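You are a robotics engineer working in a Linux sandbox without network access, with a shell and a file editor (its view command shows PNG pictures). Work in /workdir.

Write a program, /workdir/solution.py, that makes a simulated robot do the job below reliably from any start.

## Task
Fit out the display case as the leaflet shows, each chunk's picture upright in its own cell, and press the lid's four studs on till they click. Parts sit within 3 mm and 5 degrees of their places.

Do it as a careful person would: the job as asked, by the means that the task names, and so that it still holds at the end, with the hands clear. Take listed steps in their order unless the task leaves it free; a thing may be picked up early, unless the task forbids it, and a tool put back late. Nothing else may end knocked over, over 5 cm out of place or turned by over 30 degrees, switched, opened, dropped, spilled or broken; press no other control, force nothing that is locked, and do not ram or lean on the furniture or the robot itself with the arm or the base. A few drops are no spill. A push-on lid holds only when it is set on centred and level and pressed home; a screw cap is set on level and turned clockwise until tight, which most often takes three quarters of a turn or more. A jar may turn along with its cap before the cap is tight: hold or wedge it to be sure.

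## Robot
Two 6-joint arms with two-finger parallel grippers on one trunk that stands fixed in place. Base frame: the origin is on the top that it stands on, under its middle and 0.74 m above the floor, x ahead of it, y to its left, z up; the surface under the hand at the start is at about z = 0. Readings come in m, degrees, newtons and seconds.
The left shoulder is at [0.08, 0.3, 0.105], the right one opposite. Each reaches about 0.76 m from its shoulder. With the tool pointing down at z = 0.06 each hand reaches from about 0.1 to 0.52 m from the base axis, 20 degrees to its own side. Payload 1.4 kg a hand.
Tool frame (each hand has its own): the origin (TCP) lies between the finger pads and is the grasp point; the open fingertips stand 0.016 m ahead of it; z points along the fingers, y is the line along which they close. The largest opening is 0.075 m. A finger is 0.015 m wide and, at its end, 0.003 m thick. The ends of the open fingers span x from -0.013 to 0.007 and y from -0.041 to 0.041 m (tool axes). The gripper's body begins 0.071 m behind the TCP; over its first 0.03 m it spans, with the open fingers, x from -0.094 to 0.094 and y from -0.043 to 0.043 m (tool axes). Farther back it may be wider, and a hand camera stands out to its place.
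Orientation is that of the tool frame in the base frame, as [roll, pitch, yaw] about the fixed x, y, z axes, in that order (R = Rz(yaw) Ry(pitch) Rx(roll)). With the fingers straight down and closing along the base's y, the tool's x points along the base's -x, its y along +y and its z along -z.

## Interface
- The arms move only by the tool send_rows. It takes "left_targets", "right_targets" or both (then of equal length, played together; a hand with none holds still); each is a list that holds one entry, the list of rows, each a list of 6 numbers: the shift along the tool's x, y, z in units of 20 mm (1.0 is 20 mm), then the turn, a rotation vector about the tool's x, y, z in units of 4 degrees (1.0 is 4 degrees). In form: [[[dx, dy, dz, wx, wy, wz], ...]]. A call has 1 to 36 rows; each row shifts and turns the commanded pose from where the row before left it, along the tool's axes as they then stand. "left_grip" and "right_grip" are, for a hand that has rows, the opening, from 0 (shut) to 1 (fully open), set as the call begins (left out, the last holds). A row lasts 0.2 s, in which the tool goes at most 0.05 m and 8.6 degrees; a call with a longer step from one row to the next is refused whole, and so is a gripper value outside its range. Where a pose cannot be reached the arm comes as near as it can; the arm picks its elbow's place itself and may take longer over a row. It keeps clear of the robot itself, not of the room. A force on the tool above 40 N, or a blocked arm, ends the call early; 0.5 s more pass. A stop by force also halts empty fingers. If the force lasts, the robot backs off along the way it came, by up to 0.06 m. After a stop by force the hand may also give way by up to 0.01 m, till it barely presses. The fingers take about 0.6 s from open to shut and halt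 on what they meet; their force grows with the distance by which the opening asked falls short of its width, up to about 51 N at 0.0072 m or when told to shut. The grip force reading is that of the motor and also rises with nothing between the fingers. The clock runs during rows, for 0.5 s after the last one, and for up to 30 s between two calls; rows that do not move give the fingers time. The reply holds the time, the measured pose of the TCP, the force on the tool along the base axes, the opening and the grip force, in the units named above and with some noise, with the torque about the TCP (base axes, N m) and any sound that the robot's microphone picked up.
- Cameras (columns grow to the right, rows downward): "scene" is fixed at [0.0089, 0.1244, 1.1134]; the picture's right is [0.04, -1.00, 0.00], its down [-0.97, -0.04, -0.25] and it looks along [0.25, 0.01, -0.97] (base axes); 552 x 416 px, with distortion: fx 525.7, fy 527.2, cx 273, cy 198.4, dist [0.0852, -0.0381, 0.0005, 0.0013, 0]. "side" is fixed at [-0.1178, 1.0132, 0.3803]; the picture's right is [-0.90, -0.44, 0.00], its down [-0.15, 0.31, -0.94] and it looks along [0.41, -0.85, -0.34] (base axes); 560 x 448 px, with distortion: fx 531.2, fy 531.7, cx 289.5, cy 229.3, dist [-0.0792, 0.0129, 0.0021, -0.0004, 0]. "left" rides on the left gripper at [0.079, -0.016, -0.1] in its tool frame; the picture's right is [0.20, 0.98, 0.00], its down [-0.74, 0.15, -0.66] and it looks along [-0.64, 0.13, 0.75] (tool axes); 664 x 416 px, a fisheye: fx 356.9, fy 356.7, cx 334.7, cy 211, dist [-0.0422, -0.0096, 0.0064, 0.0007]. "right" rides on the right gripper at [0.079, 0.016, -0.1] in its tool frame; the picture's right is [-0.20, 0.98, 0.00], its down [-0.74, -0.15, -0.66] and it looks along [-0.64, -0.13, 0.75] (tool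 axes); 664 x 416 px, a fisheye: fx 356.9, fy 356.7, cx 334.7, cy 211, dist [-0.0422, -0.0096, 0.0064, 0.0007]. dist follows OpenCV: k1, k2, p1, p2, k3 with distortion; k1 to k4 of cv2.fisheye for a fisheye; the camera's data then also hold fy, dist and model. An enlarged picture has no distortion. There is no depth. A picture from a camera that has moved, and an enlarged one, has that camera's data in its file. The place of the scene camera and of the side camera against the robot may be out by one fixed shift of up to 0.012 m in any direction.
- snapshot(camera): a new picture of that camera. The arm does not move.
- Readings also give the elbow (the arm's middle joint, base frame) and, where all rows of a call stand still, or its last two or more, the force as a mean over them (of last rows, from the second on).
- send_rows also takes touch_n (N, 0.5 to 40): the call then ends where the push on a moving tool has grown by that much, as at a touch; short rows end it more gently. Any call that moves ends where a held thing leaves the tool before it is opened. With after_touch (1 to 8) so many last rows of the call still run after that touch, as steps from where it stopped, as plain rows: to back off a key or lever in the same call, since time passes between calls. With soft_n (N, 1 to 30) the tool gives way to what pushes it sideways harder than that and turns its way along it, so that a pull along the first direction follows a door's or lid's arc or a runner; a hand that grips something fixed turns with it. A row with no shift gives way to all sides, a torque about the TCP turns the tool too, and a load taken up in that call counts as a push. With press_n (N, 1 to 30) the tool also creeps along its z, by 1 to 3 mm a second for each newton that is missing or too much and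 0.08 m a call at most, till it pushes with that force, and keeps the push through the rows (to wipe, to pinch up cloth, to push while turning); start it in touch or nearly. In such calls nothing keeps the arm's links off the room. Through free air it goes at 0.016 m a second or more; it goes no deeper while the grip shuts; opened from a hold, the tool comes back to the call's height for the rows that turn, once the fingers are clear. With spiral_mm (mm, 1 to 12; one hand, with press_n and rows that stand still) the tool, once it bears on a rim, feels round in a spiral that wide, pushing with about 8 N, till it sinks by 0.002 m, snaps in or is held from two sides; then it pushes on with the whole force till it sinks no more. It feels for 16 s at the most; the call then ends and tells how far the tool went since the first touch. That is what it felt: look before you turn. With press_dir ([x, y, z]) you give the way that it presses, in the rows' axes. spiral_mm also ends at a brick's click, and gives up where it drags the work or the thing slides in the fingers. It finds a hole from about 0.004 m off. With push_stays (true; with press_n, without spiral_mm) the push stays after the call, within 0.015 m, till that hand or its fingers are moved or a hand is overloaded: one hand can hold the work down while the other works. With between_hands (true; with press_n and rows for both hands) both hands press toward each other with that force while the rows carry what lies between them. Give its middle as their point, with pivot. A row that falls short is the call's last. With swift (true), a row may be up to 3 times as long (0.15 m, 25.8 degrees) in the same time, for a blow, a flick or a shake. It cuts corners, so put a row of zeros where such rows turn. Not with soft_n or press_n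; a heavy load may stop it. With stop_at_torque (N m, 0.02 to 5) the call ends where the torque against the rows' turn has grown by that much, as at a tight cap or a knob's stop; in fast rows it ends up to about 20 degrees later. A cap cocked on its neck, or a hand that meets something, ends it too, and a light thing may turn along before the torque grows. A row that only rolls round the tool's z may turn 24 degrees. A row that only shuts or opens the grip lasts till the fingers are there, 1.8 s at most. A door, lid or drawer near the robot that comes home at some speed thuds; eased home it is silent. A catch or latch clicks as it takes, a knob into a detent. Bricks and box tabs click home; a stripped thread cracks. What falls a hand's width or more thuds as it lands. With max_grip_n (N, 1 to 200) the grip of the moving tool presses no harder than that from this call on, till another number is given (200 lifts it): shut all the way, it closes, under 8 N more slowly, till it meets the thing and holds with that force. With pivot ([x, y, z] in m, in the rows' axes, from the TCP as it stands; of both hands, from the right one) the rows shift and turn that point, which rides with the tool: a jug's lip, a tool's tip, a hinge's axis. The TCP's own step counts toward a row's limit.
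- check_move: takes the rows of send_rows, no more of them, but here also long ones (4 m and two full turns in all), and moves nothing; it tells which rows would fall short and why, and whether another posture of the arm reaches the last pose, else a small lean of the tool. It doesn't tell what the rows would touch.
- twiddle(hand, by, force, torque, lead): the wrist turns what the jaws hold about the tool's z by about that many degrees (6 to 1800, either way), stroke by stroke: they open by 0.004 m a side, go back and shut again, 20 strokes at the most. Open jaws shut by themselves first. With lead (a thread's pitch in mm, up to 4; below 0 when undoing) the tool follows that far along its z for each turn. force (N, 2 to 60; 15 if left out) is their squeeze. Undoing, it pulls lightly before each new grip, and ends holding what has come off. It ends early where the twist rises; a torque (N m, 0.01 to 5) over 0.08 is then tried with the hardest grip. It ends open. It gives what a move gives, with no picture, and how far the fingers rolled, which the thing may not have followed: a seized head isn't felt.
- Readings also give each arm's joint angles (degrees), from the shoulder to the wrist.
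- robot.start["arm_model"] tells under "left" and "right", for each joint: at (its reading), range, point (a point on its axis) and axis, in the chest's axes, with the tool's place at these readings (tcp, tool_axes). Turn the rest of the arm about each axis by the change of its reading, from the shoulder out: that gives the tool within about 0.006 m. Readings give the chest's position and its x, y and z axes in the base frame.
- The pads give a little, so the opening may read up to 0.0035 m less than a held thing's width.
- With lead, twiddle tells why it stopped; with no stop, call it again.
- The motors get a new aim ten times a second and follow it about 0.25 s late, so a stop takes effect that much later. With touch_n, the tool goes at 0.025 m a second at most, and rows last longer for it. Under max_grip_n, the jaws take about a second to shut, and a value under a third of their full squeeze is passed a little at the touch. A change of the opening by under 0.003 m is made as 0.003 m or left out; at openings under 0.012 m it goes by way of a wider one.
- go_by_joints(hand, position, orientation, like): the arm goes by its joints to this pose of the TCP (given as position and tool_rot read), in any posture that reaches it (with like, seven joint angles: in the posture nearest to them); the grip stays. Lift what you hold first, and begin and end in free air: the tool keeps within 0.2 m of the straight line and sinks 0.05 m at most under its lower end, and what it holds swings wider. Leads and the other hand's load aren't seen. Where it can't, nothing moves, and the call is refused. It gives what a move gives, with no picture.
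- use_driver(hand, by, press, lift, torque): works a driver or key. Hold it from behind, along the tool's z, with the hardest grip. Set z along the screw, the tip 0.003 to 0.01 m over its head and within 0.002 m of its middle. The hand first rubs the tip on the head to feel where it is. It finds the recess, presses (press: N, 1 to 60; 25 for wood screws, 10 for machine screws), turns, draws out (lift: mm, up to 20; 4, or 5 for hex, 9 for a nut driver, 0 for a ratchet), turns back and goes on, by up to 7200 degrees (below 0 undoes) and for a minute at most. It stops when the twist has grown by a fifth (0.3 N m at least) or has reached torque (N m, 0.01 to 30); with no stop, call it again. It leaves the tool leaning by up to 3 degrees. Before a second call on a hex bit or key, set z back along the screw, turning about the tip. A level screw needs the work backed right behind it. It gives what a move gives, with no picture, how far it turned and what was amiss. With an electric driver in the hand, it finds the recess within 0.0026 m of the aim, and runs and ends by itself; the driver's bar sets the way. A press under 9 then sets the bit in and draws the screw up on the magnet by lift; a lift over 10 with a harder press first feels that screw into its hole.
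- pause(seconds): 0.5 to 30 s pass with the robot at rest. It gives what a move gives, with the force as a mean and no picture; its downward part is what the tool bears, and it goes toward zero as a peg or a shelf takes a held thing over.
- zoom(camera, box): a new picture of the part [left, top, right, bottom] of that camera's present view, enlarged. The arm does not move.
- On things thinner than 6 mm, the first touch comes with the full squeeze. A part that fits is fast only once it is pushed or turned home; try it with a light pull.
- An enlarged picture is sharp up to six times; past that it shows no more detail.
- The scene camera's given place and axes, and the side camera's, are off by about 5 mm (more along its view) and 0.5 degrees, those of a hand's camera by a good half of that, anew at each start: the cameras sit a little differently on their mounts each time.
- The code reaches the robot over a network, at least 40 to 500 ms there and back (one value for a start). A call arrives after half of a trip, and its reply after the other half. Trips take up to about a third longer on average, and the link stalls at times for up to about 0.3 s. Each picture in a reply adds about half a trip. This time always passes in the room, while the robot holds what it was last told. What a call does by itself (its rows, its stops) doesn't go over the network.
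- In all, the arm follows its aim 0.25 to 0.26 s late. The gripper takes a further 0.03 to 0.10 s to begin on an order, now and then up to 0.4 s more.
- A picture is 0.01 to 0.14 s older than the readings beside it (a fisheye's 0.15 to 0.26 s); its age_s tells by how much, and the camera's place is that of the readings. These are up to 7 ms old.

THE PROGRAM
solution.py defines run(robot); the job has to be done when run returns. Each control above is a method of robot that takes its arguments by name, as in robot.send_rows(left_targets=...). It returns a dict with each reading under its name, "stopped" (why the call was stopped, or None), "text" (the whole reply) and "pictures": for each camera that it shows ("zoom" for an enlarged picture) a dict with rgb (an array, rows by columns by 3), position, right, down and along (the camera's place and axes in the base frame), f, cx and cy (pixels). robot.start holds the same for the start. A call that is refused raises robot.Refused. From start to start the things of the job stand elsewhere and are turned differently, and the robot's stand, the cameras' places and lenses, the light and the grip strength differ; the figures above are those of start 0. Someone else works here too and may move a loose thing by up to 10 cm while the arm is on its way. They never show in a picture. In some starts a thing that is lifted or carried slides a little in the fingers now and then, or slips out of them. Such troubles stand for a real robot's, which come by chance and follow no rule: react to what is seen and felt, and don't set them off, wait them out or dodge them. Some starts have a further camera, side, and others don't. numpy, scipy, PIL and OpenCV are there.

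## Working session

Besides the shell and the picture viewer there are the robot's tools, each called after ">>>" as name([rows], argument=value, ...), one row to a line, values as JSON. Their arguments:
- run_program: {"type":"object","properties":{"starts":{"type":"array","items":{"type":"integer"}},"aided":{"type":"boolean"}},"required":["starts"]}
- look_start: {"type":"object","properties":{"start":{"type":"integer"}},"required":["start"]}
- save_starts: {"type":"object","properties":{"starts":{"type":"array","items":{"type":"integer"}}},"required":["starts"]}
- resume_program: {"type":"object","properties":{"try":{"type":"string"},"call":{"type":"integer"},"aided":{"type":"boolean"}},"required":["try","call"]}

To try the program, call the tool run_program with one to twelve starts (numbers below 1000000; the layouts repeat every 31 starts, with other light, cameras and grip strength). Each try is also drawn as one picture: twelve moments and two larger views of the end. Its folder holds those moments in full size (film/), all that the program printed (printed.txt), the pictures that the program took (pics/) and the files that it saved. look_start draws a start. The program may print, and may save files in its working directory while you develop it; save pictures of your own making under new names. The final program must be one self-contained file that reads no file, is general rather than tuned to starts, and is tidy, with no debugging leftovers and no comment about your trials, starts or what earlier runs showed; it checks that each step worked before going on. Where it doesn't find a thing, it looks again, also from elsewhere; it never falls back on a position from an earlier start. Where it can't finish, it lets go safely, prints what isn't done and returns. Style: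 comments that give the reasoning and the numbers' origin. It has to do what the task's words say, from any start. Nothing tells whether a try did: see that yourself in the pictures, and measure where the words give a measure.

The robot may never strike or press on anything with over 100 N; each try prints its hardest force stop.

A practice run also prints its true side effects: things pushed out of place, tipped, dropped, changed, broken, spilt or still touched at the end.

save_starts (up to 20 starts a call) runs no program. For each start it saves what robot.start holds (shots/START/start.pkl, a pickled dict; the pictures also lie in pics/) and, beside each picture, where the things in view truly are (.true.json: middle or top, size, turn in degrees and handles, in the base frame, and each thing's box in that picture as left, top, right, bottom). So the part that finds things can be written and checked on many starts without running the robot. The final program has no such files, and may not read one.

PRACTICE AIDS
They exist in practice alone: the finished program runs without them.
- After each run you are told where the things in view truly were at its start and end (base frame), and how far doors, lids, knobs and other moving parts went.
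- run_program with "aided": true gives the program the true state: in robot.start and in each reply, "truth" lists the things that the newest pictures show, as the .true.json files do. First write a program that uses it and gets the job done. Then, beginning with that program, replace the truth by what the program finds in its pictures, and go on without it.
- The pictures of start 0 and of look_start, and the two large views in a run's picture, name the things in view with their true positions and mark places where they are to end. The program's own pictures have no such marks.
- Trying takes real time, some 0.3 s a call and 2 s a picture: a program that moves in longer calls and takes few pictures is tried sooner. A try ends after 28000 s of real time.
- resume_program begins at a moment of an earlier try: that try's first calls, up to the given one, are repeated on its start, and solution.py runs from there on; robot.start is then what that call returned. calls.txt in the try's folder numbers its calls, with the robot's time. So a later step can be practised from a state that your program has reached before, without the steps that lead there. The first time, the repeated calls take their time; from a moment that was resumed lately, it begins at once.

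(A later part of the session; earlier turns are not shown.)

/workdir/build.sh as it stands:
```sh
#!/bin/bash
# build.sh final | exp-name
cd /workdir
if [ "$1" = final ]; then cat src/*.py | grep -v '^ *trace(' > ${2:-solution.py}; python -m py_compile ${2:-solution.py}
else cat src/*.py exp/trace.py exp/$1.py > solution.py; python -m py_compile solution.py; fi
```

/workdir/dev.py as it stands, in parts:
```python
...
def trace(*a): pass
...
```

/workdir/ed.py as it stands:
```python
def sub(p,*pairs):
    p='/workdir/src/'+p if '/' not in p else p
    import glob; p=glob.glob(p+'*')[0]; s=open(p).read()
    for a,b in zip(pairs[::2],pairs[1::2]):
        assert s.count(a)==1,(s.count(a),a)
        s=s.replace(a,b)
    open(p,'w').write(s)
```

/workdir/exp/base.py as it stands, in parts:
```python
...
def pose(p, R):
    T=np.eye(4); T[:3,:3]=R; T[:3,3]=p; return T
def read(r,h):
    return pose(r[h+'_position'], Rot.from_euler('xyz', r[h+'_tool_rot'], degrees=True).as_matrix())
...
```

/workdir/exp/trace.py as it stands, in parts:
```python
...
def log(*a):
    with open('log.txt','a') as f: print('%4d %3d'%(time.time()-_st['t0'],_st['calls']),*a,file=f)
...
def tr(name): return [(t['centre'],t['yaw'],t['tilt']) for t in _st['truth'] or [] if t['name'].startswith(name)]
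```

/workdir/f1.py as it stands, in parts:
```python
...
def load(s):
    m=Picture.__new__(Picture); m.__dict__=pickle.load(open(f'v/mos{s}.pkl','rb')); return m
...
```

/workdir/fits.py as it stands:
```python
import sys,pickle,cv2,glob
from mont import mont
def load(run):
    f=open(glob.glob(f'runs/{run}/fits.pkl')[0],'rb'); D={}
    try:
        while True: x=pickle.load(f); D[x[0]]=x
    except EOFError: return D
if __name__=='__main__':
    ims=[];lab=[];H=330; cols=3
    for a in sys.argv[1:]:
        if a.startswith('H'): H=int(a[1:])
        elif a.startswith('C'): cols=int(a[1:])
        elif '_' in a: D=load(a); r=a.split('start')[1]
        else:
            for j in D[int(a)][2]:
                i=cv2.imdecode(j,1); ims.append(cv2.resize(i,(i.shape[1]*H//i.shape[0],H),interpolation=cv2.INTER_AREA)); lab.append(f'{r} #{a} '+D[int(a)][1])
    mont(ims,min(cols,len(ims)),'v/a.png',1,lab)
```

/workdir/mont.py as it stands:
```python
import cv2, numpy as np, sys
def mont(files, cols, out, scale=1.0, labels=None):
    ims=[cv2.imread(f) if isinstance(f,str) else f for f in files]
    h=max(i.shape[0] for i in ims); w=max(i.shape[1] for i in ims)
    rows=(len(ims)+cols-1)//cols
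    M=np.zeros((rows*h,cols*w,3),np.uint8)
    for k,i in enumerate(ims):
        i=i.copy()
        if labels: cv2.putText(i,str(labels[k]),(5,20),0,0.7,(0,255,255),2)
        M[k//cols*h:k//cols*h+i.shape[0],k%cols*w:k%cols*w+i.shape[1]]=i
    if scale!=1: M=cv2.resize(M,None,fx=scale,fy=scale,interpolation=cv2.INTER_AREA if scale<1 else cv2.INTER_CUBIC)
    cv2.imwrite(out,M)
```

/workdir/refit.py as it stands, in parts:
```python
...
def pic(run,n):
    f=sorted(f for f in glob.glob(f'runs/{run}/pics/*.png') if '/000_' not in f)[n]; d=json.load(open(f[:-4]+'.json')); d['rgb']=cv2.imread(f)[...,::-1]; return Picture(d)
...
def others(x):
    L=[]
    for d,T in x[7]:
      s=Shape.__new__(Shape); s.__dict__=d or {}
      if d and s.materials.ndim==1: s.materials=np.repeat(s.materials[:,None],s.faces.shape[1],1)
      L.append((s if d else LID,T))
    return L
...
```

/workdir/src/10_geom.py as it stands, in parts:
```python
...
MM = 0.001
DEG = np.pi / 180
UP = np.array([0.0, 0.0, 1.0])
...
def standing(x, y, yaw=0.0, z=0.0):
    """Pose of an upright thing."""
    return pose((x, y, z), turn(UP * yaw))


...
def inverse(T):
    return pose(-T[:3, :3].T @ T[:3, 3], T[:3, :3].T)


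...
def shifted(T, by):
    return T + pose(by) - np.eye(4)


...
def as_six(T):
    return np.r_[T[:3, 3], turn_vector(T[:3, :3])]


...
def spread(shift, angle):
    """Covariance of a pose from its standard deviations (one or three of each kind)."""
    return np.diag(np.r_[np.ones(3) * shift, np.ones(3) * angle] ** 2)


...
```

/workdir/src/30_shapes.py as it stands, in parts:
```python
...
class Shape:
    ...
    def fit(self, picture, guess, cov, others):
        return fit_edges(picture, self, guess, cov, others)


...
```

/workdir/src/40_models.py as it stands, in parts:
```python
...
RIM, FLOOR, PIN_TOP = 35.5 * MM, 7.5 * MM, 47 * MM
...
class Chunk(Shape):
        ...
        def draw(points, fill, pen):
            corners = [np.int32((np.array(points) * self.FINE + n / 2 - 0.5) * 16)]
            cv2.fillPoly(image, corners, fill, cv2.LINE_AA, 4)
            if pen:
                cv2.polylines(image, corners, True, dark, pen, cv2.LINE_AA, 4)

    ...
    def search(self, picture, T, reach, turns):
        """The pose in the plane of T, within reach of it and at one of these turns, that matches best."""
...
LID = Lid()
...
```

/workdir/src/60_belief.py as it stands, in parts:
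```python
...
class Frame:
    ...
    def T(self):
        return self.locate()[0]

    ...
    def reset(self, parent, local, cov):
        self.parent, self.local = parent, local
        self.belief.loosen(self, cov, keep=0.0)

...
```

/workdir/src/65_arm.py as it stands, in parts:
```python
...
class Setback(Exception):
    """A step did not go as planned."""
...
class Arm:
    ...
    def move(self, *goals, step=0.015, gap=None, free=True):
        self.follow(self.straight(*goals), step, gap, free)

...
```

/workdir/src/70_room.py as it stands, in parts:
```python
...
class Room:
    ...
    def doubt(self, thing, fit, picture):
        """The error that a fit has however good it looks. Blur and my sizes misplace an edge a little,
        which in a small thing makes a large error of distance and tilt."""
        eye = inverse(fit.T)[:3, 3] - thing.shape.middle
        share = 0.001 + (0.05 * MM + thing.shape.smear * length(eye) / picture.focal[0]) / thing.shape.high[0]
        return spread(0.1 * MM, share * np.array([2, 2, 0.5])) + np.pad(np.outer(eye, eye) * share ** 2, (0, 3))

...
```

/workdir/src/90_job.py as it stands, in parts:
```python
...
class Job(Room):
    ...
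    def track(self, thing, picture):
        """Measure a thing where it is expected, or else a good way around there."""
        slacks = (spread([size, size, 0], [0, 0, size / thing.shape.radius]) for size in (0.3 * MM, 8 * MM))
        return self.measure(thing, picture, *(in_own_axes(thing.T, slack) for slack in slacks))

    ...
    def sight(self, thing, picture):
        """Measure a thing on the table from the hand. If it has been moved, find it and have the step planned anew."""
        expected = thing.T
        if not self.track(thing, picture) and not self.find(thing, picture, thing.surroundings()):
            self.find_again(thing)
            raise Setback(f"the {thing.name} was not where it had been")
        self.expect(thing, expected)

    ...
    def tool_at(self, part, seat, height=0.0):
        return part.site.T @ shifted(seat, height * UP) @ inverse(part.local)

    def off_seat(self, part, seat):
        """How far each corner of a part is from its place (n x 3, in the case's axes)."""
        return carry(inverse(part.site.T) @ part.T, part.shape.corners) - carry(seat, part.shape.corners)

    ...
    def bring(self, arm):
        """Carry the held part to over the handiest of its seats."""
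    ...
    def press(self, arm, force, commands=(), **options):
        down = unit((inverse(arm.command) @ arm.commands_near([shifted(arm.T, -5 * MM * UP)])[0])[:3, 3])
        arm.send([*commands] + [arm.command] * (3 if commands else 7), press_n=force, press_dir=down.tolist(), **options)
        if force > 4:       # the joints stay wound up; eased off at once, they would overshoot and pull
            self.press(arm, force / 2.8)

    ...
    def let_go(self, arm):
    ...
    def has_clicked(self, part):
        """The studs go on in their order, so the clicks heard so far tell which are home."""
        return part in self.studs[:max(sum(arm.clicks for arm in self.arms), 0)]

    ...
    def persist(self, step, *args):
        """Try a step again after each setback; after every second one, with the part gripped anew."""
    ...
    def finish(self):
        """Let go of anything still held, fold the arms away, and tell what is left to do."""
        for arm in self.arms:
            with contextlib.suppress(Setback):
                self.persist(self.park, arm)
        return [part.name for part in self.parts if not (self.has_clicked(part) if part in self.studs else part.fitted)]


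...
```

```bash
cd /workdir && for d in runs/03[34]_start*; do python - $d <<'E'
import sys,re
L=open(sys.argv[1]+'/log.txt').read().split('\n')
i=[k for k,l in enumerate(L) if ' plan lid' in l]
if i:
    s=[(float(m.group(1)),int(m.group(2))) for l in L[i[0]:] for m in [re.search(r'fit#\d+ case (?:left|right) 1 share ([\d.]+) n (\d+)',l)] if m]
    t=[(float(m.group(1)),int(m.group(2))) for l in L[i[0]:] for m in [re.search(r'fit#\d+ lid (?:left|right) 1 share ([\d.]+) n (\d+)',l)] if m]
    print(sys.argv[1][5:],'case',sorted(s)[:4],'lid',sorted(t)[:3])
E
done
```

```text
033_start47 case [(0.7, 398), (0.72, 178), (0.73, 184), (0.73, 245)] lid [(0.64, 100), (0.67, 83), (0.75, 95)]
033_start48 case [(0.81, 114), (0.82, 407), (0.83, 129), (0.83, 404)] lid [(0.71, 116), (0.73, 117), (0.74, 121)]
033_start52 case [(0.82, 361), (0.83, 315), (0.83, 382), (0.88, 301)] lid [(0.58, 98), (0.59, 99), (0.73, 112)]
033_start54 case [(0.81, 359), (0.81, 363), (0.81, 513), (0.82, 504)] lid [(0.77, 117), (0.77, 119), (0.78, 99)]
033_start55 case [(0.72, 110), (0.72, 121), (0.73, 364), (0.74, 369)] lid [(0.6, 82), (0.6, 82), (0.6, 83)]
033_start57 case [(0.7, 158), (0.72, 391), (0.72, 484), (0.72, 579)] lid [(0.8, 128), (0.81, 123), (0.86, 119)]
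033_start58 case [(0.76, 504), (0.79, 523), (0.79, 547), (0.81, 596)] lid [(0.71, 56), (0.74, 77), (0.76, 57)]
033_start6 case [(0.81, 144), (0.82, 410), (0.82, 411), (0.83, 416)] lid [(0.75, 113), (0.76, 93), (0.76, 93)]
033_start60 case [(0.81, 385), (0.83, 399), (0.84, 403), (0.86, 380)] lid [(0.8, 123), (0.87, 157), (0.88, 173)]
033_start61 case [(0.7, 491), (0.71, 501), (0.72, 540), (0.76, 161)] lid [(0.76, 72), (0.77, 191), (0.82, 80)]
034_start19 case [(0.63, 465), (0.64, 468), (0.72, 529), (0.73, 528)] lid [(0.77, 71), (0.81, 89), (0.82, 78)]
034_start51 case [(0.71, 288), (0.73, 296), (0.74, 346), (0.74, 377)] lid [(0.54, 59), (0.57, 59), (0.67, 65)]
034_start62 case [(0.67, 229), (0.67, 231), (0.69, 239), (0.69, 275)] lid [(0.78, 129), (0.86, 135), (0.88, 148)]
034_start63 case [(0.73, 156), (0.73, 158), (0.76, 164), (0.76, 190)] lid [(0.82, 148), (0.83, 151), (0.84, 150)]
034_start65 case [(0.69, 213), (0.69, 369), (0.69, 370), (0.71, 218)] lid [(0.82, 116), (0.82, 131), (0.83, 133)]
034_start66 case [(0.67, 473), (0.67, 475), (0.74, 500), (0.79, 343)] lid [(0.77, 79), (0.86, 72), (0.89, 75)]
034_start67 case [(0.72, 135), (0.75, 137), (0.76, 181), (0.79, 239)] lid [(0.82, 147), (0.83, 97), (0.83, 142)]
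034_start68 case [(0.74, 359), (0.74, 411), (0.79, 466), (0.79, 491)] lid [(0.53, 75), (0.64, 72), (0.65, 93)]
034_start69 case [(0.7, 273), (0.71, 306), (0.72, 292), (0.72, 477)] lid [(0.81, 120), (0.84, 58), (0.86, 138)]
034_start70 case [(0.81, 392), (0.82, 392), (0.82, 399), (0.85, 519)] lid [(0.73, 114), (0.76, 116), (0.78, 122)]
034_start71 case [(0.58, 299), (0.59, 302), (0.6, 183), (0.6, 184)] lid [(0.06, 5), (0.07, 8), (0.34, 58)]
```

```bash
cd /workdir && cat refit.py | head -50; cat dev.py | head -30
```

```text
from dev import *
from fits import load
import os; ND=[int(os.environ.get('ND',0))]; DIV=[(LONG_DIVIDER,pose(FLOOR*UP))]+[(SHORT_DIVIDER,standing(x*CELL_PITCH,0,np.pi/2,FLOOR)) for x in (0,-1,1)]
def pic(run,n):
    f=sorted(f for f in glob.glob(f'runs/{run}/pics/*.png') if '/000_' not in f)[n]; d=json.load(open(f[:-4]+'.json')); d['rgb']=cv2.imread(f)[...,::-1]; return Picture(d)
def shape_of(name): return Chunk(name.split()[0]) if 'chunk' in name else {'case':case_shape(DIV[:ND[0]]),'lid':LID,'long':LONG_DIVIDER,'short':SHORT_DIVIDER,'stud':STUD,'pin':PIN,'leaflet':LEAFLET}.get(name.split()[0])
def others(x):
    L=[]
    for d,T in x[7]:
      s=Shape.__new__(Shape); s.__dict__=d or {}
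      if d and s.materials.ndim==1: s.materials=np.repeat(s.materials[:,None],s.faces.shape[1],1)
      L.append((s if d else LID,T))
    return L
def refit(run,x):
    L=others(x); return shape_of(x[1]).fit(pic(run,x[3][-1]),x[4],x[6]+spread(0.05*MM,0.02*DEG),lambda T:L)
import glob,pickle,sys,json,time
import numpy as np
np.set_printoptions(precision=4, suppress=True, linewidth=200)
def trace(*a): pass
for _f in sorted(glob.glob('/workdir/src/*.py')): exec(compile(open(_f).read(),_f,'exec'))
from mont import mont
U=U_=np.r_[[MM]*3,[DEG]*3]
def draw(pic,shape,T,others=(),z=2,im=None,col=None):
    if im is None: im=cv2.resize((255*(pic.rgb[...,::-1]/255)**0.75).astype('uint8'),None,fx=z,fy=z,interpolation=cv2.INTER_CUBIC)
    if isinstance(shape,Chunk): X=np.vstack([circle(.0135,.019,40),line((-.007,-.0106,.019),(.007,-.0106,.019),MM)[:,:3]]); st=np.ones((len(X),1))
    else: X,n,st=shape.outline(pic,T,others)
    for uv,s in zip(pic.project(carry(T,X)),st):
        cv2.circle(im,tuple(np.int32(((uv+.5)*z-.5)*16)),12,col or ((0,255,255) if s.any() else (255,255,0)),-1,cv2.LINE_AA,4)
    return im
```

```bash
cd /workdir && export OMP_NUM_THREADS=1 && cat > t8.py <<'E'
from refit import *
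import re
ims=[];lab=[]
for run in sys.argv[1:]:
    D=load(run); L=open(f'runs/{run}/log.txt').read().split('\n')
    for k,l in enumerate(L):
        if 'LEFT lid' in l:
            n=[int(m.group(1)) for j in L[:k] for m in [re.search(r'fit#(\d+) lid',j)] if m][-1]
            x=D[n]; O=others(x); p=pic(run,x[3][-1])
            print(run,n,l[l.index('TRUE'):])
            for h in 0,0.0115:
                f=LID.fit(p,x[4]@pose(h*UP),spread([8*MM,8*MM,1*MM],[0.5*DEG,0.5*DEG,2*DEG]),lambda T:O)
                print('    ',h,'%.2f %d'%(f.share,f.count),(as_six(inverse(x[4])@f.T)/U).round(1))
            f=LID.fit(p,x[4]@pose(3*MM*UP),spread([8*MM,8*MM,5*MM],[1*DEG,1*DEG,2*DEG]),lambda T:O)
            print('     free','%.2f %d'%(f.share,f.count),(as_six(inverse(x[4])@f.T)/U).round(1))
            ims.append(draw(p,LID,f.T,O,1)); lab.append(f'{run} {n}')
mont(ims[:9],3,'v/a.png',1,lab)
E
python t8.py 035_start1 035_start6 035_start68 035_start55
```

```text
035_start1 42 TRUE [-0.   0.  12.5] yaw 0 tilt 0
     0 0.92 177 [-1.4  0.1  0.  -0.1 -0.2 -0.3]
     0.0115 0.35 82 [-14.6  15.7  10.6  -0.    0.2  -0.9]
     free 0.92 177 [-1.3  0.  -0.  -0.1 -0.2 -0.3]
035_start1 52 TRUE [-14.  -10.8  18.5] yaw 2 tilt 2
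     0 0.48 60 [-22.8  -3.4   0.4   0.2  -0.   -0.2]
     0.0115 0.79 149 [-17.6 -10.1  10.6  -0.    1.6   1.2]
     free 0.82 154 [-17.8 -10.   10.6   0.1   2.    1.2]
035_start1 71 TRUE [ 0.9 -1.1 12.5] yaw 0 tilt 0
     0 0.93 174 [ 0.   0.3 -0.2 -0.1 -0.  -0. ]
     0.0115 0.38 76 [-1.2  3.  10.7  0.2  0.  -0.1]
     free 0.95 137 [-0.5  0.2 -0.9 -0.6  0.5 -0.2]
035_start1 79 TRUE [-2.5  6.2 23.5] yaw -1 tilt 0
     0 0.32 69 [-10.9   2.5   0.4   0.1   0.4  -0.8]
     0.0115 0.72 144 [-2.   5.5 10.  -0.8 -0.1 -0.7]
     free 0.67 150 [-6.1 -0.3 -8.5  0.7 -1.  -0.4]
035_start6 38 TRUE [ 0.   0.  12.5] yaw 0 tilt 0
     0 0.89 201 [ 0.2 -0.3 -1.  -0.2 -0.   0.7]
     0.0115 0.40 79 [19.4 -8.7 10.3 -0.4 -1.  -0.2]
     free 0.89 207 [-3.2  0.7 -4.   1.6 -0.3  0.2]
035_start6 46 TRUE [17.   3.8 18.5] yaw -1 tilt 2
     0 0.52 72 [-5.8  3.6 -0.1 -0.   0.1  0.1]
     0.0115 0.53 99 [-10.6   3.8   7.2  -0.1   1.3   0.8]
     free 0.52 72 [-5.4  3.7 -0.  -0.   0.2  0. ]
035_start6 60 TRUE [-0.2 -1.  12.5] yaw 0 tilt 0
     0 0.83 143 [-0.4 -0.4 -0.   0.   0.3  0.1]
     0.0115 0.32 54 [-4.6 -6.1 11.3 -0.1 -0.1 -0.1]
     free 0.92 162 [ 1.8  0.9 -5.3  2.4  0.4  0.1]
035_start6 68 TRUE [ 3.7 -1.7 23.5] yaw 0 tilt 0
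     0 0.67 117 [15.   4.   1.7  0.4  0.1 -0.1]
     0.0115 0.84 146 [ 4.2 -0.9 10.7  0.4  0.  -0.1]
     free 0.77 120 [12.4  0.8 -9.5 -0.5  2.2 -0.7]
035_start6 87 TRUE [-1.   0.2 12.5] yaw 0 tilt 0
     0 0.87 152 [ 0.1  0.3 -0.4  0.3  0.  -0.1]
     0.0115 0.32 55 [-6.1 -5.7 11.3 -0.1 -0.  -0.2]
     free 0.95 167 [ 1.8  1.2 -4.1  1.9  0.3 -0. ]
035_start68 46 TRUE [ 1.  -0.2 12.5] yaw -1 tilt 0
     0 0.92 219 [ 0.1  0.4  0.3 -0.2 -0.2  0.1]
     0.0115 0.36 80 [-8.7 12.4 11.1  0.2 -0.1  0. ]
     free 0.89 210 [ 2.2 -1.8 -2.7 -1.1  0.3 -0.4]
035_start68 54 TRUE [-13.8  12.9  18.5] yaw -1 tilt 2
     0 0.47 106 [ 5.7 -4.7 -0.1  0.  -0.  -0.1]
     0.0115 0.46 100 [ 16.6 -12.1  11.    0.   -0.1  -0.2]
     free 0.70 155 [-4.2  1.9 -9.9 -0.1 -0.1 -0.2]
035_start68 100 TRUE [ 0.8 -1.2 12.5] yaw 0 tilt 0
     0 0.89 173 [ 0.1  0.  -0.2 -0.1 -0.3 -0.3]
     0.0115 0.35 57 [-0.3  0.1 11.1 -0.2  0.4 -4.3]
     free 0.92 182 [ 0.5 -0.2  0.5 -0.5 -0.7 -0.5]
035_start68 111 TRUE [-6.4 -1.9 23.5] yaw -2 tilt 0
     0 0.50 81 [-11.8   5.4   0.6   0.1  -0.1  -2.4]
     0.0115 0.87 177 [-5.8 -1.4 11.2  0.  -0.2 -2.5]
     free 0.88 179 [-5.9 -1.3 11.1  0.1 -0.2 -2.5]
035_start55 37 TRUE [ 0.   0.  12.5] yaw -0 tilt 0
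     0 0.84 192 [-0.7 -2.  -1.  -0.1  0.5 -0.1]
     0.0115 0.40 99 [10.8 12.3 10.9 -0.  -0.1  0.4]
     free 0.85 194 [-0.7 -2.  -1.1 -0.2  0.5 -0.2]
035_start55 48 TRUE [18.4  7.2 18.5] yaw -2 tilt 2
     0 0.41 57 [-4.9  3.1 -0.1 -0.2 -0.1 -1.6]
     0.0115 0.48 89 [-13.6   7.7   8.6  -0.    0.3  -1.8]
     free 0.41 58 [-5.2  3.2 -0.  -0.4 -0.1 -1.6]
```

```bash
cd /workdir && export OMP_NUM_THREADS=1 && cat > /tmp/p.py <<'E'
from ed import sub
sub('90','''    def check_seated(self, arm, part, seat):
        picture = self.picture(arm.side)
        self.sight(self.case, picture)
        # The hand has felt a divider or stud go home, so a poor view of them is no cause for doubt.
        seen = self.track(part, picture) or part in self.dividers + self.studs
        trace("left", self, part, seat)
        if not self.has_clicked(part) and (not seen or (np.abs(self.off_seat(part, seat)) > part.tolerance).any()):
            raise Setback(f"the {part.name} does not sit in its place")
''','''    def lid_is_down(self, picture, seat):
        """From above its height shows poorly, so see whether it fits better down on the rim or up on the pins."""
        counts = []
        for height, slack in (0, 1.5 * MM), (PIN_TOP - RIM, 8 * MM):
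            cov = spread([slack, slack, MM], [0.5 * DEG, 0.5 * DEG, slack / 0.2])
            self.lid.reset(self.case, shifted(seat, height * UP), cov)
            counts.append(self.fit(self.lid, picture, cov).count)
        return counts[0] > counts[1]

    def check_seated(self, arm, part, seat):
        picture = self.picture(arm.side)
        self.sight(self.case, picture)
        if part is self.lid:
            sits = self.lid_is_down(picture, seat)
        else:       # the hand has felt a divider or stud go home, so a poor view of them is no cause for doubt
            seen = self.track(part, picture) or part not in self.chunks
            sits = self.has_clicked(part) or (seen and (np.abs(self.off_seat(part, seat)) < part.tolerance).all())
        trace("left", self, part, seat)
        if not sits:
            raise Setback(f"the {part.name} does not sit in its place")
''')
E
PYTHONPATH=. python /tmp/p.py
cat exp/e5.py
cat > exp/e12.py <<'E'
import traceback
def run(robot):
    job=Job(robot)
    try:
        job.persist(job.survey); job.persist(job.find_front)
        lid=job.lid
        for part in job.dividers+job.chunks: job.persist(job.install,part)
        job.persist(job.inspect_chunks)
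        for part in job.chunks: job.persist(job.install,part)
        rng=np.random.default_rng(int(job.case.T[0,3]*1e5))
        size=rng.choice([5,8,20])
        arm=job.persist(job.fetch,lid); seat=job.bring(arm)
        a=rng.uniform(0,6.3); off=np.array([np.cos(a),np.sin(a),0])*size*MM
        wrong=shifted(seat,off)@standing(0,0,rng.normal()*2*DEG)
        arm.move(job.tool_at(lid,wrong,0.03),job.tool_at(lid,wrong,0.017)); job.press(arm,3)
        job.let_go(arm)
        lid.local=seat.copy()
        try: job.check_seated(arm,lid,seat); log('RESULT MISSED',size,tr('clear'),tr('disp'))
        except Setback: log('RESULT noticed',size,off/MM,tr('clear'),tr('disp'))
        job.persist(job.install,lid); log('RESULT again',tr('clear'),tr('disp'))
        for part in job.studs: job.persist(job.install,part)
        log('UNDONE',job.finish()); log('DONE')
    except Exception: log(traceback.format_exc())
E
./build.sh e12; cat sm.sh; cat ev.sh
```

```text
import traceback
_run=run
def run(robot):
    try: _run(robot); log('DONE')
    except Exception: log(traceback.format_exc())
#!/bin/bash
# sm.sh run-prefix : setbacks etc.
for d in runs/$1*; do echo "== $d $(tail -1 $d/log.txt | cut -c1-100)"; grep -h "SETBACK\|heard\|Error\|DONE\|stopped in${2:+\\|$2}" $d/log.txt | sed 's/  */ /g; s/send \(.\) .*gap [0-9.]*/\1/; s/; the commanded.*//; s/(the readings.*//' | cut -c1-150 | awk '{k=$0; sub(/^ *[0-9]+ [0-9]+ (SETBACK#[0-9]+)?/,"",k); if(k!=p)print; p=k}' | head -${3:-25}; done
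#!/bin/bash
for d in runs/$1*; do echo "== $d $(tail -2 $d/log.txt | tr '\n' ' ' | sed 's/.*  *\([0-9]* DONE\)/\1/' | cut -c1-120)"; grep -h "DROP\|SETB\|dragged\|heard\|stopped in${2:+\\|$2}" $d/log.txt | sed 's/  */ /g; s/^ *[0-9]* //; s/send \(.\) .*gap [0-9.]*/\1/; s/; the commanded.*//; s/ install place//; s/divider//; s/\(\.[0-9]\)[0-9]\([] ]\)/\1\2/g; s/ x \[[^]]*\]//' | awk '{k=$0; sub(/^ *[0-9]+ (SETBACK#[0-9]+)?/,"",k); if(k!=p && !(p~/DROP/ && k~/held up|thud/) && k!~/^ *. heard: thud *$/)print; if(k!~/thud/)p=k}' | cut -c1-140 | head -${3:-25}; done
```

>>> run_program(starts=[71,64,72,73,74,75,76,77], aided=true)

```text
start 71: the program ran to its end; ended at 1309 s after 632 calls; force stops 0; side effects: none; picture: runs/036_start71/film.png
truly, at the start (base frame, m): display case middle [0.352, 0.199, 0.024], turned -83.0 degrees; long divider middle [0.346, 0.532, 0.019], turned -78.0 degrees; short divider middle [0.253, 0.512, 0.019], turned -78.0 degrees; short divider middle [0.284, 0.519, 0.019], turned -78.0 degrees; short divider middle [0.315, 0.525, 0.019], turned -78.0 degrees; red painted chunk middle [0.387, -0.015, 0.01], turned -121.0 degrees; yellow painted chunk middle [0.18, 0.19, 0.01], turned -90.0 degrees; blue painted chunk middle [0.26, 0.002, 0.01], turned -40.0 degrees; pink painted chunk middle [0.238, -0.177, 0.01], turned -151.0 degrees; green painted chunk middle [0.094, -0.17, 0.01], turned -129.0 degrees; black painted chunk middle [0.132, 0.127, 0.01], turned -24.0 degrees; orange painted chunk middle [0.114, -0.024, 0.01], turned -92.0 degrees; purple painted chunk middle [0.276, -0.061, 0.01], turned 107.0 degrees; clear lid middle [0.539, -0.143, 0.012], turned -73.0 degrees; press stud middle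 [0.437, 0.456, 0.008], turned 0.0 degrees; press stud middle [0.255, 0.386, 0.008], turned -151.0 degrees
truly, at the end (base frame, m): display case middle [0.352, 0.2, 0.024], turned -83.0 degrees; long divider middle [0.352, 0.2, 0.022], turned -83.0 degrees; short divider middle [0.361, 0.132, 0.022], turned -173.0 degrees; short divider middle [0.344, 0.267, 0.022], turned -173.0 degrees; short divider middle [0.352, 0.2, 0.022], turned -173.0 degrees; red painted chunk middle [0.372, 0.305, 0.018], turned -83.0 degrees; yellow painted chunk middle [0.378, 0.238, 0.018], turned -84.0 degrees; blue painted chunk middle [0.387, 0.17, 0.018], turned -84.0 degrees; pink painted chunk middle [0.393, 0.102, 0.018], turned -84.0 degrees; green painted chunk middle [0.308, 0.297, 0.018], turned -84.0 degrees; black painted chunk middle [0.318, 0.23, 0.018], turned -85.0 degrees; orange painted chunk middle [0.325, 0.162, 0.018], turned -84.0 degrees; purple painted chunk middle [0.331, 0.095, 0.018], turned -83.0 degrees; clear lid middle [0.352, 0.2, 0.048], turned 97.0 degrees; press stud middle [0.305, 0.054, 0.048], turned -82.0 degrees; press stud middle [0.27, 0.329, 0.048], turned 126.0 degrees

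start 64: the program ran to its end; ended at 1677 s after 750 calls; force stops 0; side effects: none; picture: runs/036_start64/film.png
truly, at the start (base frame, m): display case middle [0.325, -0.19, 0.024], turned 101.0 degrees; long divider middle [0.336, 0.135, 0.019], turned -72.0 degrees; short divider middle [0.245, 0.105, 0.019], turned -72.0 degrees; short divider middle [0.275, 0.115, 0.019], turned -72.0 degrees; short divider middle [0.306, 0.125, 0.019], turned -72.0 degrees; red painted chunk middle [0.277, -0.436, 0.01], turned -55.0 degrees; yellow painted chunk middle [0.095, -0.608, 0.01], turned -172.0 degrees; blue painted chunk middle [0.333, -0.546, 0.01], turned -15.0 degrees; pink painted chunk middle [0.177, -0.464, 0.01], turned 157.0 degrees; green painted chunk middle [0.125, -0.353, 0.01], turned 84.0 degrees; black painted chunk middle [0.468, -0.327, 0.01], turned 15.0 degrees; orange painted chunk middle [0.521, -0.574, 0.01], turned -161.0 degrees; purple painted chunk middle [0.436, -0.656, 0.01], turned 129.0 degrees; clear lid middle [0.529, -0.454, 0.012], turned -177.0 degrees; press stud middle [0.218, 0.009, 0.008], turned 19.0 degrees; press stud middle [0.141, -0.047, 0.008], turned -63.0 degrees
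truly, at the end (base frame, m): display case middle [0.323, -0.19, 0.024], turned 101.0 degrees; long divider middle [0.323, -0.191, 0.022], turned -79.0 degrees; short divider middle [0.311, -0.124, 0.022], turned -170.0 degrees; short divider middle [0.336, -0.257, 0.022], turned -169.0 degrees; short divider middle [0.323, -0.19, 0.022], turned -170.0 degrees; red painted chunk middle [0.311, -0.296, 0.018], turned 99.0 degrees; yellow painted chunk middle [0.299, -0.23, 0.018], turned 100.0 degrees; blue painted chunk middle [0.287, -0.163, 0.018], turned 100.0 degrees; pink painted chunk middle [0.274, -0.097, 0.018], turned 100.0 degrees; green painted chunk middle [0.371, -0.286, 0.018], turned 100.0 degrees; black painted chunk middle [0.358, -0.219, 0.018], turned 102.0 degrees; orange painted chunk middle [0.347, -0.151, 0.018], turned 101.0 degrees; purple painted chunk middle [0.334, -0.085, 0.018], turned 101.0 degrees; clear lid middle [0.324, -0.19, 0.048], turned -79.0 degrees; press stud middle [0.413, -0.315, 0.048], turned -47.0 degrees; press stud middle [0.285, -0.339, 0.048], turned -143.0 degrees

start 72: the program ran to its end; ended at 1271 s after 560 calls; force stops 0; side effects: none; picture: runs/036_start72/film.png
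truly, at the start (base frame, m): display case middle [0.338, 0.161, 0.024], turned -93.0 degrees; long divider middle [0.328, 0.471, 0.019], turned -93.0 degrees; short divider middle [0.232, 0.477, 0.019], turned -93.0 degrees; short divider middle [0.264, 0.475, 0.019], turned -93.0 degrees; short divider middle [0.296, 0.473, 0.019], turned -93.0 degrees; red painted chunk middle [0.473, 0.069, 0.01], turned -49.0 degrees; yellow painted chunk middle [0.184, 0.235, 0.01], turned 14.0 degrees; blue painted chunk middle [0.409, -0.384, 0.01], turned -171.0 degrees; pink painted chunk middle [0.146, 0.007, 0.01], turned 156.0 degrees; green painted chunk middle [0.287, -0.026, 0.01], turned -91.0 degrees; black painted chunk middle [0.457, 0.167, 0.01], turned 95.0 degrees; orange painted chunk middle [0.257, -0.161, 0.01], turned 19.0 degrees; purple painted chunk middle [0.248, -0.293, 0.01], turned 61.0 degrees; clear lid middle [0.546, -0.193, 0.012], turned 45.0 degrees; press stud middle [0.23, 0.283, 0.008], turned 69.0 degrees; press stud middle [0.433, 0.37, 0.008], turned -120.0 degrees
truly, at the end (base frame, m): display case middle [0.339, 0.164, 0.024], turned -93.0 degrees; long divider middle [0.339, 0.164, 0.022], turned -93.0 degrees; short divider middle [0.336, 0.096, 0.022], turned 177.0 degrees; short divider middle [0.342, 0.232, 0.022], turned 177.0 degrees; short divider middle [0.339, 0.164, 0.022], turned 177.0 degrees; red painted chunk middle [0.374, 0.263, 0.018], turned -93.0 degrees; yellow painted chunk middle [0.372, 0.195, 0.018], turned -93.0 degrees; blue painted chunk middle [0.369, 0.129, 0.018], turned -93.0 degrees; pink painted chunk middle [0.365, 0.061, 0.018], turned -93.0 degrees; green painted chunk middle [0.311,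 0.267, 0.018], turned -93.0 degrees; black painted chunk middle [0.309, 0.199, 0.018], turned -93.0 degrees; orange painted chunk middle [0.306, 0.131, 0.018], turned -93.0 degrees; purple painted chunk middle [0.303, 0.062, 0.018], turned -93.0 degrees; clear lid middle [0.339, 0.164, 0.048], turned -93.0 degrees; press stud middle [0.267, 0.028, 0.048], turned -25.0 degrees; press stud middle [0.41, 0.3, 0.048], turned -75.0 degrees

start 73: the program ran to its end; ended at 1148 s after 556 calls; force stops 2, the hardest at 46 N; side effects: none; picture: runs/036_start73/film.png
truly, at the start (base frame, m): display case middle [0.231, 0.161, 0.024], turned -94.0 degrees; long divider middle [0.328, 0.48, 0.019], turned -73.0 degrees; short divider middle [0.237, 0.451, 0.019], turned -73.0 degrees; short divider middle [0.267, 0.461, 0.019], turned -73.0 degrees; short divider middle [0.298, 0.47, 0.019], turned -73.0 degrees; red painted chunk middle [0.321, -0.113, 0.01], turned 106.0 degrees; yellow painted chunk middle [0.283, -0.21, 0.01], turned -178.0 degrees; blue painted chunk middle [0.418, -0.315, 0.01], turned 100.0 degrees; pink painted chunk middle [0.368, 0.205, 0.01], turned 147.0 degrees; green painted chunk middle [0.382, -0.025, 0.01], turned 170.0 degrees; black painted chunk middle [0.224, -0.25, 0.01], turned -29.0 degrees; orange painted chunk middle [0.218, -0.148, 0.01], turned -3.0 degrees; purple painted chunk middle [0.293, -0.42, 0.01], turned -152.0 degrees; clear lid middle [0.538, -0.172, 0.012], turned 168.0 degrees; press stud middle [0.404, 0.326, 0.008], turned 115.0 degrees; press stud middle [0.528, 0.539, 0.008], turned 84.0 degrees
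truly, at the end (base frame, m): display case middle [0.23, 0.161, 0.024], turned -95.0 degrees; long divider middle [0.231, 0.161, 0.022], turned -94.0 degrees; short divider middle [0.225, 0.093, 0.022], turned -5.0 degrees; short divider middle [0.236, 0.229, 0.022], turned -5.0 degrees; short divider middle [0.23, 0.161, 0.022], turned -5.0 degrees; red painted chunk middle [0.269, 0.26, 0.018], turned -94.0 degrees; yellow painted chunk middle [0.265, 0.192, 0.018], turned -94.0 degrees; blue painted chunk middle [0.258, 0.125, 0.018], turned -94.0 degrees; pink painted chunk middle [0.255, 0.058, 0.018], turned -94.0 degrees; green painted chunk middle [0.208, 0.265, 0.018], turned -94.0 degrees; black painted chunk middle [0.204, 0.197, 0.018], turned -95.0 degrees; orange painted chunk middle [0.198, 0.13, 0.018], turned -94.0 degrees; purple painted chunk middle [0.192, 0.061, 0.018], turned -95.0 degrees; clear lid middle [0.23, 0.161, 0.048], turned 85.0 degrees; press stud middle [0.306, 0.294, 0.048], turned 19.0 degrees; press stud middle [0.284, 0.017, 0.048], turned 91.0 degrees

start 74: the program ran to its end; ended at 1370 s after 619 calls; force stops 0; side effects: none; picture: runs/036_start74/film.png
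truly, at the start (base frame, m): display case middle [0.367, 0.193, 0.024], turned -76.0 degrees; long divider middle [0.227, 0.39, 0.019], turned -95.0 degrees; short divider middle [0.131, 0.398, 0.019], turned -95.0 degrees; short divider middle [0.163, 0.395, 0.019], turned -95.0 degrees; short divider middle [0.195, 0.392, 0.019], turned -95.0 degrees; red painted chunk middle [0.129, 0.079, 0.01], turned -90.0 degrees; yellow painted chunk middle [0.135, 0.146, 0.01], turned 35.0 degrees; blue painted chunk middle [0.31, -0.043, 0.01], turned 79.0 degrees; pink painted chunk middle [0.139, 0.251, 0.01], turned -70.0 degrees; green painted chunk middle [0.214, -0.148, 0.01], turned -29.0 degrees; black painted chunk middle [0.308, -0.214, 0.01], turned -22.0 degrees; orange painted chunk middle [0.241, -0.017, 0.01], turned 83.0 degrees; purple painted chunk middle [0.186, -0.063, 0.01], turned 57.0 degrees; clear lid middle [0.622, -0.146, 0.012], turned -100.0 degrees; press stud middle [0.397, 0.658, 0.008], turned -110.0 degrees; press stud middle [0.43, 0.434, 0.008], turned 120.0 degrees
truly, at the end (base frame, m): display case middle [0.368, 0.194, 0.024], turned -77.0 degrees; long divider middle [0.368, 0.194, 0.022], turned -77.0 degrees; short divider middle [0.383, 0.128, 0.022], turned 13.0 degrees; short divider middle [0.352, 0.26, 0.022], turned -167.0 degrees; short divider middle [0.368, 0.194, 0.022], turned -167.0 degrees; red painted chunk middle [0.376, 0.3, 0.018], turned -77.0 degrees; yellow painted chunk middle [0.39, 0.234, 0.018], turned -77.0 degrees; blue painted chunk middle [0.405, 0.169, 0.018], turned -77.0 degrees; pink painted chunk middle [0.422, 0.103, 0.018], turned -76.0 degrees; green painted chunk middle [0.315, 0.286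, 0.018], turned -77.0 degrees; black painted chunk middle [0.33, 0.221, 0.018], turned -77.0 degrees; orange painted chunk middle [0.345, 0.154, 0.018], turned -77.0 degrees; purple painted chunk middle [0.36, 0.089, 0.018], turned -77.0 degrees; clear lid middle [0.368, 0.194, 0.048], turned 103.0 degrees; press stud middle [0.337, 0.044, 0.048], turned -52.0 degrees; press stud middle [0.463, 0.074, 0.048], turned -124.0 degrees

start 75: the program ran to its end; ended at 1153 s after 632 calls; force stops 0; side effects: none; picture: runs/036_start75/film.png
truly, at the start (base frame, m): display case middle [0.343, 0.207, 0.024], turned -88.0 degrees; long divider middle [0.369, 0.514, 0.019], turned -101.0 degrees; short divider middle [0.275, 0.532, 0.019], turned -101.0 degrees; short divider middle [0.306, 0.526, 0.019], turned -101.0 degrees; short divider middle [0.337, 0.52, 0.019], turned -101.0 degrees; red painted chunk middle [0.151, -0.252, 0.01], turned -113.0 degrees; yellow painted chunk middle [0.221, 0.032, 0.01], turned -150.0 degrees; blue painted chunk middle [0.401, -0.007, 0.01], turned 36.0 degrees; pink painted chunk middle [0.323, -0.002, 0.01], turned -105.0 degrees; green painted chunk middle [0.302, -0.293, 0.01], turned 9.0 degrees; black painted chunk middle [0.455, 0.058, 0.01], turned -8.0 degrees; orange painted chunk middle [0.219, -0.197, 0.01], turned 34.0 degrees; purple painted chunk middle [0.16, 0.217, 0.01], turned 88.0 degrees; clear lid middle [0.485, -0.135, 0.012], turned -3.0 degrees; press stud middle [0.486, 0.375, 0.008], turned 109.0 degrees; press stud middle [0.452, 0.282, 0.008], turned 49.0 degrees
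truly, at the end (base frame, m): display case middle [0.342, 0.207, 0.024], turned -88.0 degrees; long divider middle [0.342, 0.208, 0.022], turned -88.0 degrees; short divider middle [0.344, 0.14, 0.022], turned -178.0 degrees; short divider middle [0.34, 0.275, 0.022], turned -178.0 degrees; short divider middle [0.342, 0.208, 0.022], turned -178.0 degrees; red painted chunk middle [0.368, 0.31, 0.018], turned -88.0 degrees; yellow painted chunk middle [0.373, 0.242, 0.018], turned -88.0 degrees; blue painted chunk middle [0.374, 0.174, 0.018], turned -88.0 degrees; pink painted chunk middle [0.377, 0.107, 0.018], turned -88.0 degrees; green painted chunk middle [0.307, 0.308, 0.018], turned -88.0 degrees; black painted chunk middle [0.311, 0.24, 0.018], turned -89.0 degrees; orange painted chunk middle [0.313, 0.173, 0.018], turned -88.0 degrees; purple painted chunk middle [0.314, 0.105, 0.018], turned -88.0 degrees; clear lid middle [0.342, 0.207, 0.048], turned 92.0 degrees; press stud middle [0.403, 0.348, 0.048], turned 111.0 degrees; press stud middle [0.412, 0.071, 0.048], turned -25.0 degrees

start 76: the program ran to its end; ended at 1384 s after 582 calls; force stops 0; side effects: none; picture: runs/036_start76/film.png
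truly, at the start (base frame, m): display case middle [0.272, 0.114, 0.024], turned -171.0 degrees; long divider middle [0.344, 0.558, 0.019], turned -100.0 degrees; short divider middle [0.249, 0.575, 0.019], turned -100.0 degrees; short divider middle [0.281, 0.569, 0.019], turned -100.0 degrees; short divider middle [0.312, 0.564, 0.019], turned -100.0 degrees; red painted chunk middle [0.116, -0.187, 0.01], turned 157.0 degrees; yellow painted chunk middle [0.325, -0.289, 0.01], turned -47.0 degrees; blue painted chunk middle [0.288, -0.071, 0.01], turned 102.0 degrees; pink painted chunk middle [0.182, -0.135, 0.01], turned 158.0 degrees; green painted chunk middle [0.153, -0.283, 0.01], turned -39.0 degrees; black painted chunk middle [0.277, -0.126, 0.01], turned -93.0 degrees; orange painted chunk middle [0.204, -0.044, 0.01], turned 148.0 degrees; purple painted chunk middle [0.259, 0.29, 0.01], turned -89.0 degrees; clear lid middle [0.546, -0.145, 0.012], turned 155.0 degrees; press stud middle [0.325, 0.315, 0.008], turned -9.0 degrees; press stud middle [0.425, 0.266, 0.008], turned -1.0 degrees
truly, at the end (base frame, m): display case middle [0.272, 0.115, 0.024], turned -172.0 degrees; long divider middle [0.272, 0.116, 0.022], turned -172.0 degrees; short divider middle [0.205, 0.106, 0.022], turned 98.0 degrees; short divider middle [0.339, 0.125, 0.022], turned 98.0 degrees; short divider middle [0.272, 0.116, 0.022], turned 98.0 degrees; red painted chunk middle [0.377, 0.1, 0.018], turned -172.0 degrees; yellow painted chunk middle [0.312, 0.089, 0.018], turned -172.0 degrees; blue painted chunk middle [0.243, 0.081, 0.018], turned -173.0 degrees; pink painted chunk middle [0.176, 0.07, 0.018], turned -172.0 degrees; green painted chunk middle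 [0.369, 0.16, 0.018], turned -172.0 degrees; black painted chunk middle [0.301, 0.151, 0.018], turned -172.0 degrees; orange painted chunk middle [0.234, 0.142, 0.018], turned -172.0 degrees; purple painted chunk middle [0.167, 0.133, 0.018], turned -172.0 degrees; clear lid middle [0.272, 0.115, 0.048], turned -172.0 degrees; press stud middle [0.4, 0.2, 0.048], turned -29.0 degrees; press stud middle [0.125, 0.16, 0.048], turned -68.0 degrees

start 77: the program ran to its end; ended at 946 s after 437 calls; force stops 0; side effects: none; picture: runs/036_start77/film.png
truly, at the start (base frame, m): display case middle [0.34, 0.2, 0.024], turned -90.0 degrees; long divider middle [0.45, 0.526, 0.019], turned -101.0 degrees; short divider middle [0.356, 0.545, 0.019], turned -101.0 degrees; short divider middle [0.387, 0.539, 0.019], turned -101.0 degrees; short divider middle [0.419, 0.533, 0.019], turned -101.0 degrees; red painted chunk middle [0.315, -0.134, 0.01], turned 93.0 degrees; yellow painted chunk middle [0.334, -0.36, 0.01], turned -108.0 degrees; blue painted chunk middle [0.12, 0.083, 0.01], turned -125.0 degrees; pink painted chunk middle [0.459, 0.124, 0.01], turned 147.0 degrees; green painted chunk middle [0.274, -0.287, 0.01], turned 130.0 degrees; black painted chunk middle [0.099, 0.159, 0.01], turned -60.0 degrees; orange painted chunk middle [0.308, -0.016, 0.01], turned -162.0 degrees; purple painted chunk middle [0.464, 0.222, 0.01], turned 122.0 degrees; clear lid middle [0.529, -0.13, 0.012], turned -29.0 degrees; press stud middle [0.248, 0.653, 0.008], turned 52.0 degrees; press stud middle [0.456, 0.325, 0.008], turned 77.0 degrees
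truly, at the end (base frame, m): display case middle [0.34, 0.199, 0.024], turned -90.0 degrees; long divider middle [0.339, 0.199, 0.022], turned 90.0 degrees; short divider middle [0.339, 0.131, 0.022], turned -180.0 degrees; short divider middle [0.34, 0.267, 0.022], turned -180.0 degrees; short divider middle [0.339, 0.199, 0.022], turned 180.0 degrees; red painted chunk middle [0.37, 0.3, 0.018], turned -90.0 degrees; yellow painted chunk middle [0.369, 0.233, 0.018], turned -90.0 degrees; blue painted chunk middle [0.37, 0.165, 0.018], turned -90.0 degrees; pink painted chunk middle [0.37, 0.098, 0.018], turned -90.0 degrees; green painted chunk middle [0.308, 0.3, 0.018], turned -91.0 degrees; black painted chunk middle [0.309, 0.234, 0.018], turned -90.0 degrees; orange painted chunk middle [0.309, 0.165, 0.018], turned -90.0 degrees; purple painted chunk middle [0.308, 0.097, 0.018], turned -90.0 degrees; clear lid middle [0.326, 0.084, 0.057], turned 51.0 degrees; press stud middle [0.248, 0.653, 0.008], turned 52.0 degrees; press stud middle [0.456, 0.325, 0.008], turned 77.0 degrees
```

```bash
cd /workdir; ./sm.sh 036 RESULT 22 | grep -v "heard: click"
```

```text
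== runs/036_start64 1950 680 DONE
 628 203 SETBACK#1 the pink chunk was not where it had been @ install place fetch take sight_part sight expect
 698 230 SETBACK#2 the right arm was held up @ install place fetch take move follow
 999 350 SETBACK#3 the purple chunk was not where it had been @ install place fetch take sight_part sight expect
1012 353 SETBACK#4 the purple chunk was not where it had been @ install place fetch take sight_part expect
1030 357 SETBACK#5 the purple chunk was not where it had been @ install place fetch take sight_part sight expect
1043 360 SETBACK#6 the purple chunk was not where it had been @ install place fetch take sight_part expect
1064 364 SETBACK#7 the purple chunk was not where it had been @ install place fetch take sight_part sight expect
1079 367 SETBACK#8 the purple chunk was not where it had been @ install place fetch take sight_part expect
1100 371 SETBACK#9 the purple chunk was not where it had been @ install place fetch take sight_part sight expect
1112 374 SETBACK#10 the purple chunk was not where it had been @ install place fetch take sight_part expect
1133 378 SETBACK#11 the purple chunk was not where it had been @ install place fetch take sight_part sight expect
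1146 381 SETBACK#12 the purple chunk was not where it had been @ install place fetch take sight_part expect
1300 440 RESULT MISSED 20 [([0.339, -0.203, 0.054], -77.0, 2)] [([0.323, -0.19, 0.024], 101.0, 0)]
1382 464 RESULT again [([0.323, -0.19, 0.048], -79.0, 0)] [([0.323, -0.19, 0.024], 101.0, 0)]
1502 508 r heard: snap
1692 565 r stopped in row 7 (right hand): it sank and bears again, or is held from two sides
1705 567 r heard: snap
1713 568 r heard: pop
1725 570 r heard: snap
1737 575 SETBACK#13 the stud 4 was not where it had been @ install place fetch take sight_part sight expect
1779 602 SETBACK#14 the stud 4 was not where it had been @ install place fetch take sight_part sight
1786 605 SETBACK#15 the stud 4 was not where it had been @ install place fetch take sight_part sight expect
== runs/036_start71 1791 619 DONE
 984 354 RESULT MISSED 5 [([0.351, 0.195, 0.058], 103.0, 6)] [([0.351, 0.2, 0.024], -83.0, 0)]
1170 406 SETBACK#1 the lid did not go down into its seat @ install place slot_in
1289 436 SETBACK#2 the lid could not be lined up @ install place slot_in line_up
1383 464 RESULT again [([0.351, 0.199, 0.048], 97.0, 0)] [([0.352, 0.199, 0.024], -83.0, 0)]
1483 503 l heard: snap
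1791 619 UNDONE []
1791 619 DONE
== runs/036_start72 1637 550 DONE
 653 215 SETBACK#1 the green chunk was not where it had been @ install place fetch take sight_part sight
1005 363 RESULT noticed 5 [-4.77 -1.49 0. ] [([0.339, 0.17, 0.059], 88.0, 0)] [([0.339, 0.164, 0.024], -92.0, 0)]
1088 387 RESULT again [([0.339, 0.164, 0.048], -92.0, 0)] [([0.339, 0.164, 0.024], -92.0, 0)]
1270 429 l stopped in row 7 (left hand): it sank and bears again, or is held from two sides
1317 444 l heard: snap
1637 550 UNDONE []
1637 550 DONE
== runs/036_start73 1485 544 DONE
 307 45 r stopped in row 18 (right hand): the force on the tool passed its limit at 46 N 
1090 383 RESULT noticed 20 [-13.1 -15.11 0. ] [([0.216, 0.178, 0.054], -94.0, 2)] [([0.231, 0.161, 0.024], -94.0, 0)]
1101 388 SETBACK#1 the lid was not where it had been @ install place fetch take sight_part sight expect
1180 413 RESULT again [([0.23, 0.161, 0.048], 86.0, 0)] [([0.231, 0.161, 0.024], -94.0, 0)]
1284 459 l heard: snap stops so far: 1, the hardest at 46 N
1293 461 l stopped in row 4 (left hand): the force on the tool passed its limit at 40 N 
1337 482 l heard: snap stops so far: 2, the hardest at 46 N
1419 515 SETBACK#2 the stud 4 was not where it had been @ install place fetch take sight_part sight expect
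1465 538 l heard: snap stops so far: 2, the hardest at 46 N
1485 544 UNDONE []
1485 544 DONE
== runs/036_start74 1734 602 DONE
 795 271 SETBACK#1 the green chunk does not sit in its place @ install place check_seated
1117 417 RESULT noticed 5 [-0.25 -4.99 0. ] [([0.363, 0.192, 0.058], -78.0, 0)] [([0.367, 0.193, 0.024], -77.0, 0)]
1208 442 RESULT again [([0.367, 0.193, 0.048], 103.0, 0)] [([0.366, 0.193, 0.024], -76.0, 0)]
1309 480 l heard: snap
1734 602 UNDONE []
1734 602 DONE
== runs/036_start75 1461 619 DONE
 861 331 SETBACK#1 the orange chunk does not sit in its place @ install place check_seated
1028 421 RESULT noticed 20 [15.49 12.65 0. ] [([0.357, 0.192, 0.054], 87.0, 2)] [([0.342, 0.207, 0.024], -88.0, 0)]
1040 430 l stopped in row 6 (left hand): the held thing left the tool
1040 430 SETBACK#2 the left arm was held up @ install place fetch take withdraw move follow
1127 460 RESULT again [([0.342, 0.207, 0.048], 92.0, 0)] [([0.342, 0.207, 0.024], -88.0, 0)]
1177 483 l heard: snap
1357 568 SETBACK#3 the stud 4 was not where it had been @ install place fetch take sight_part sight
1439 613 l heard: snap
1461 619 UNDONE []
1461 619 DONE
== runs/036_start76 1699 569 DONE
 670 200 SETBACK#1 the yellow chunk was not where it had been @ install place fetch take sight_part sight expect
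1106 390 RESULT noticed 20 [-18.59 -7.38 0. ] [([0.289, 0.128, 0.054], -173.0, 2)] [([0.272, 0.114, 0.024], -171.0, 0)]
1237 426 RESULT again [([0.272, 0.114, 0.048], -172.0, 0)] [([0.272, 0.114, 0.024], -171.0, 0)]
1311 450 l heard: snap
1569 537 SETBACK#2 no hand can reach the stud 4 @ install place fetch drag_clear
1673 563 l heard: snap
1699 569 UNDONE []
1699 569 DONE
== runs/036_start77 
 524 137 SETBACK#1 the red chunk was not where it had been @ install place fetch take sight_part sight
1079 404 r stopped in row 9 (right hand): the held thing left the tool
1079 404 SETBACK#2 the right arm was held up @ fetch take withdraw move follow
1129 432 l stopped in row 10 (left hand): the held thing left the tool
```

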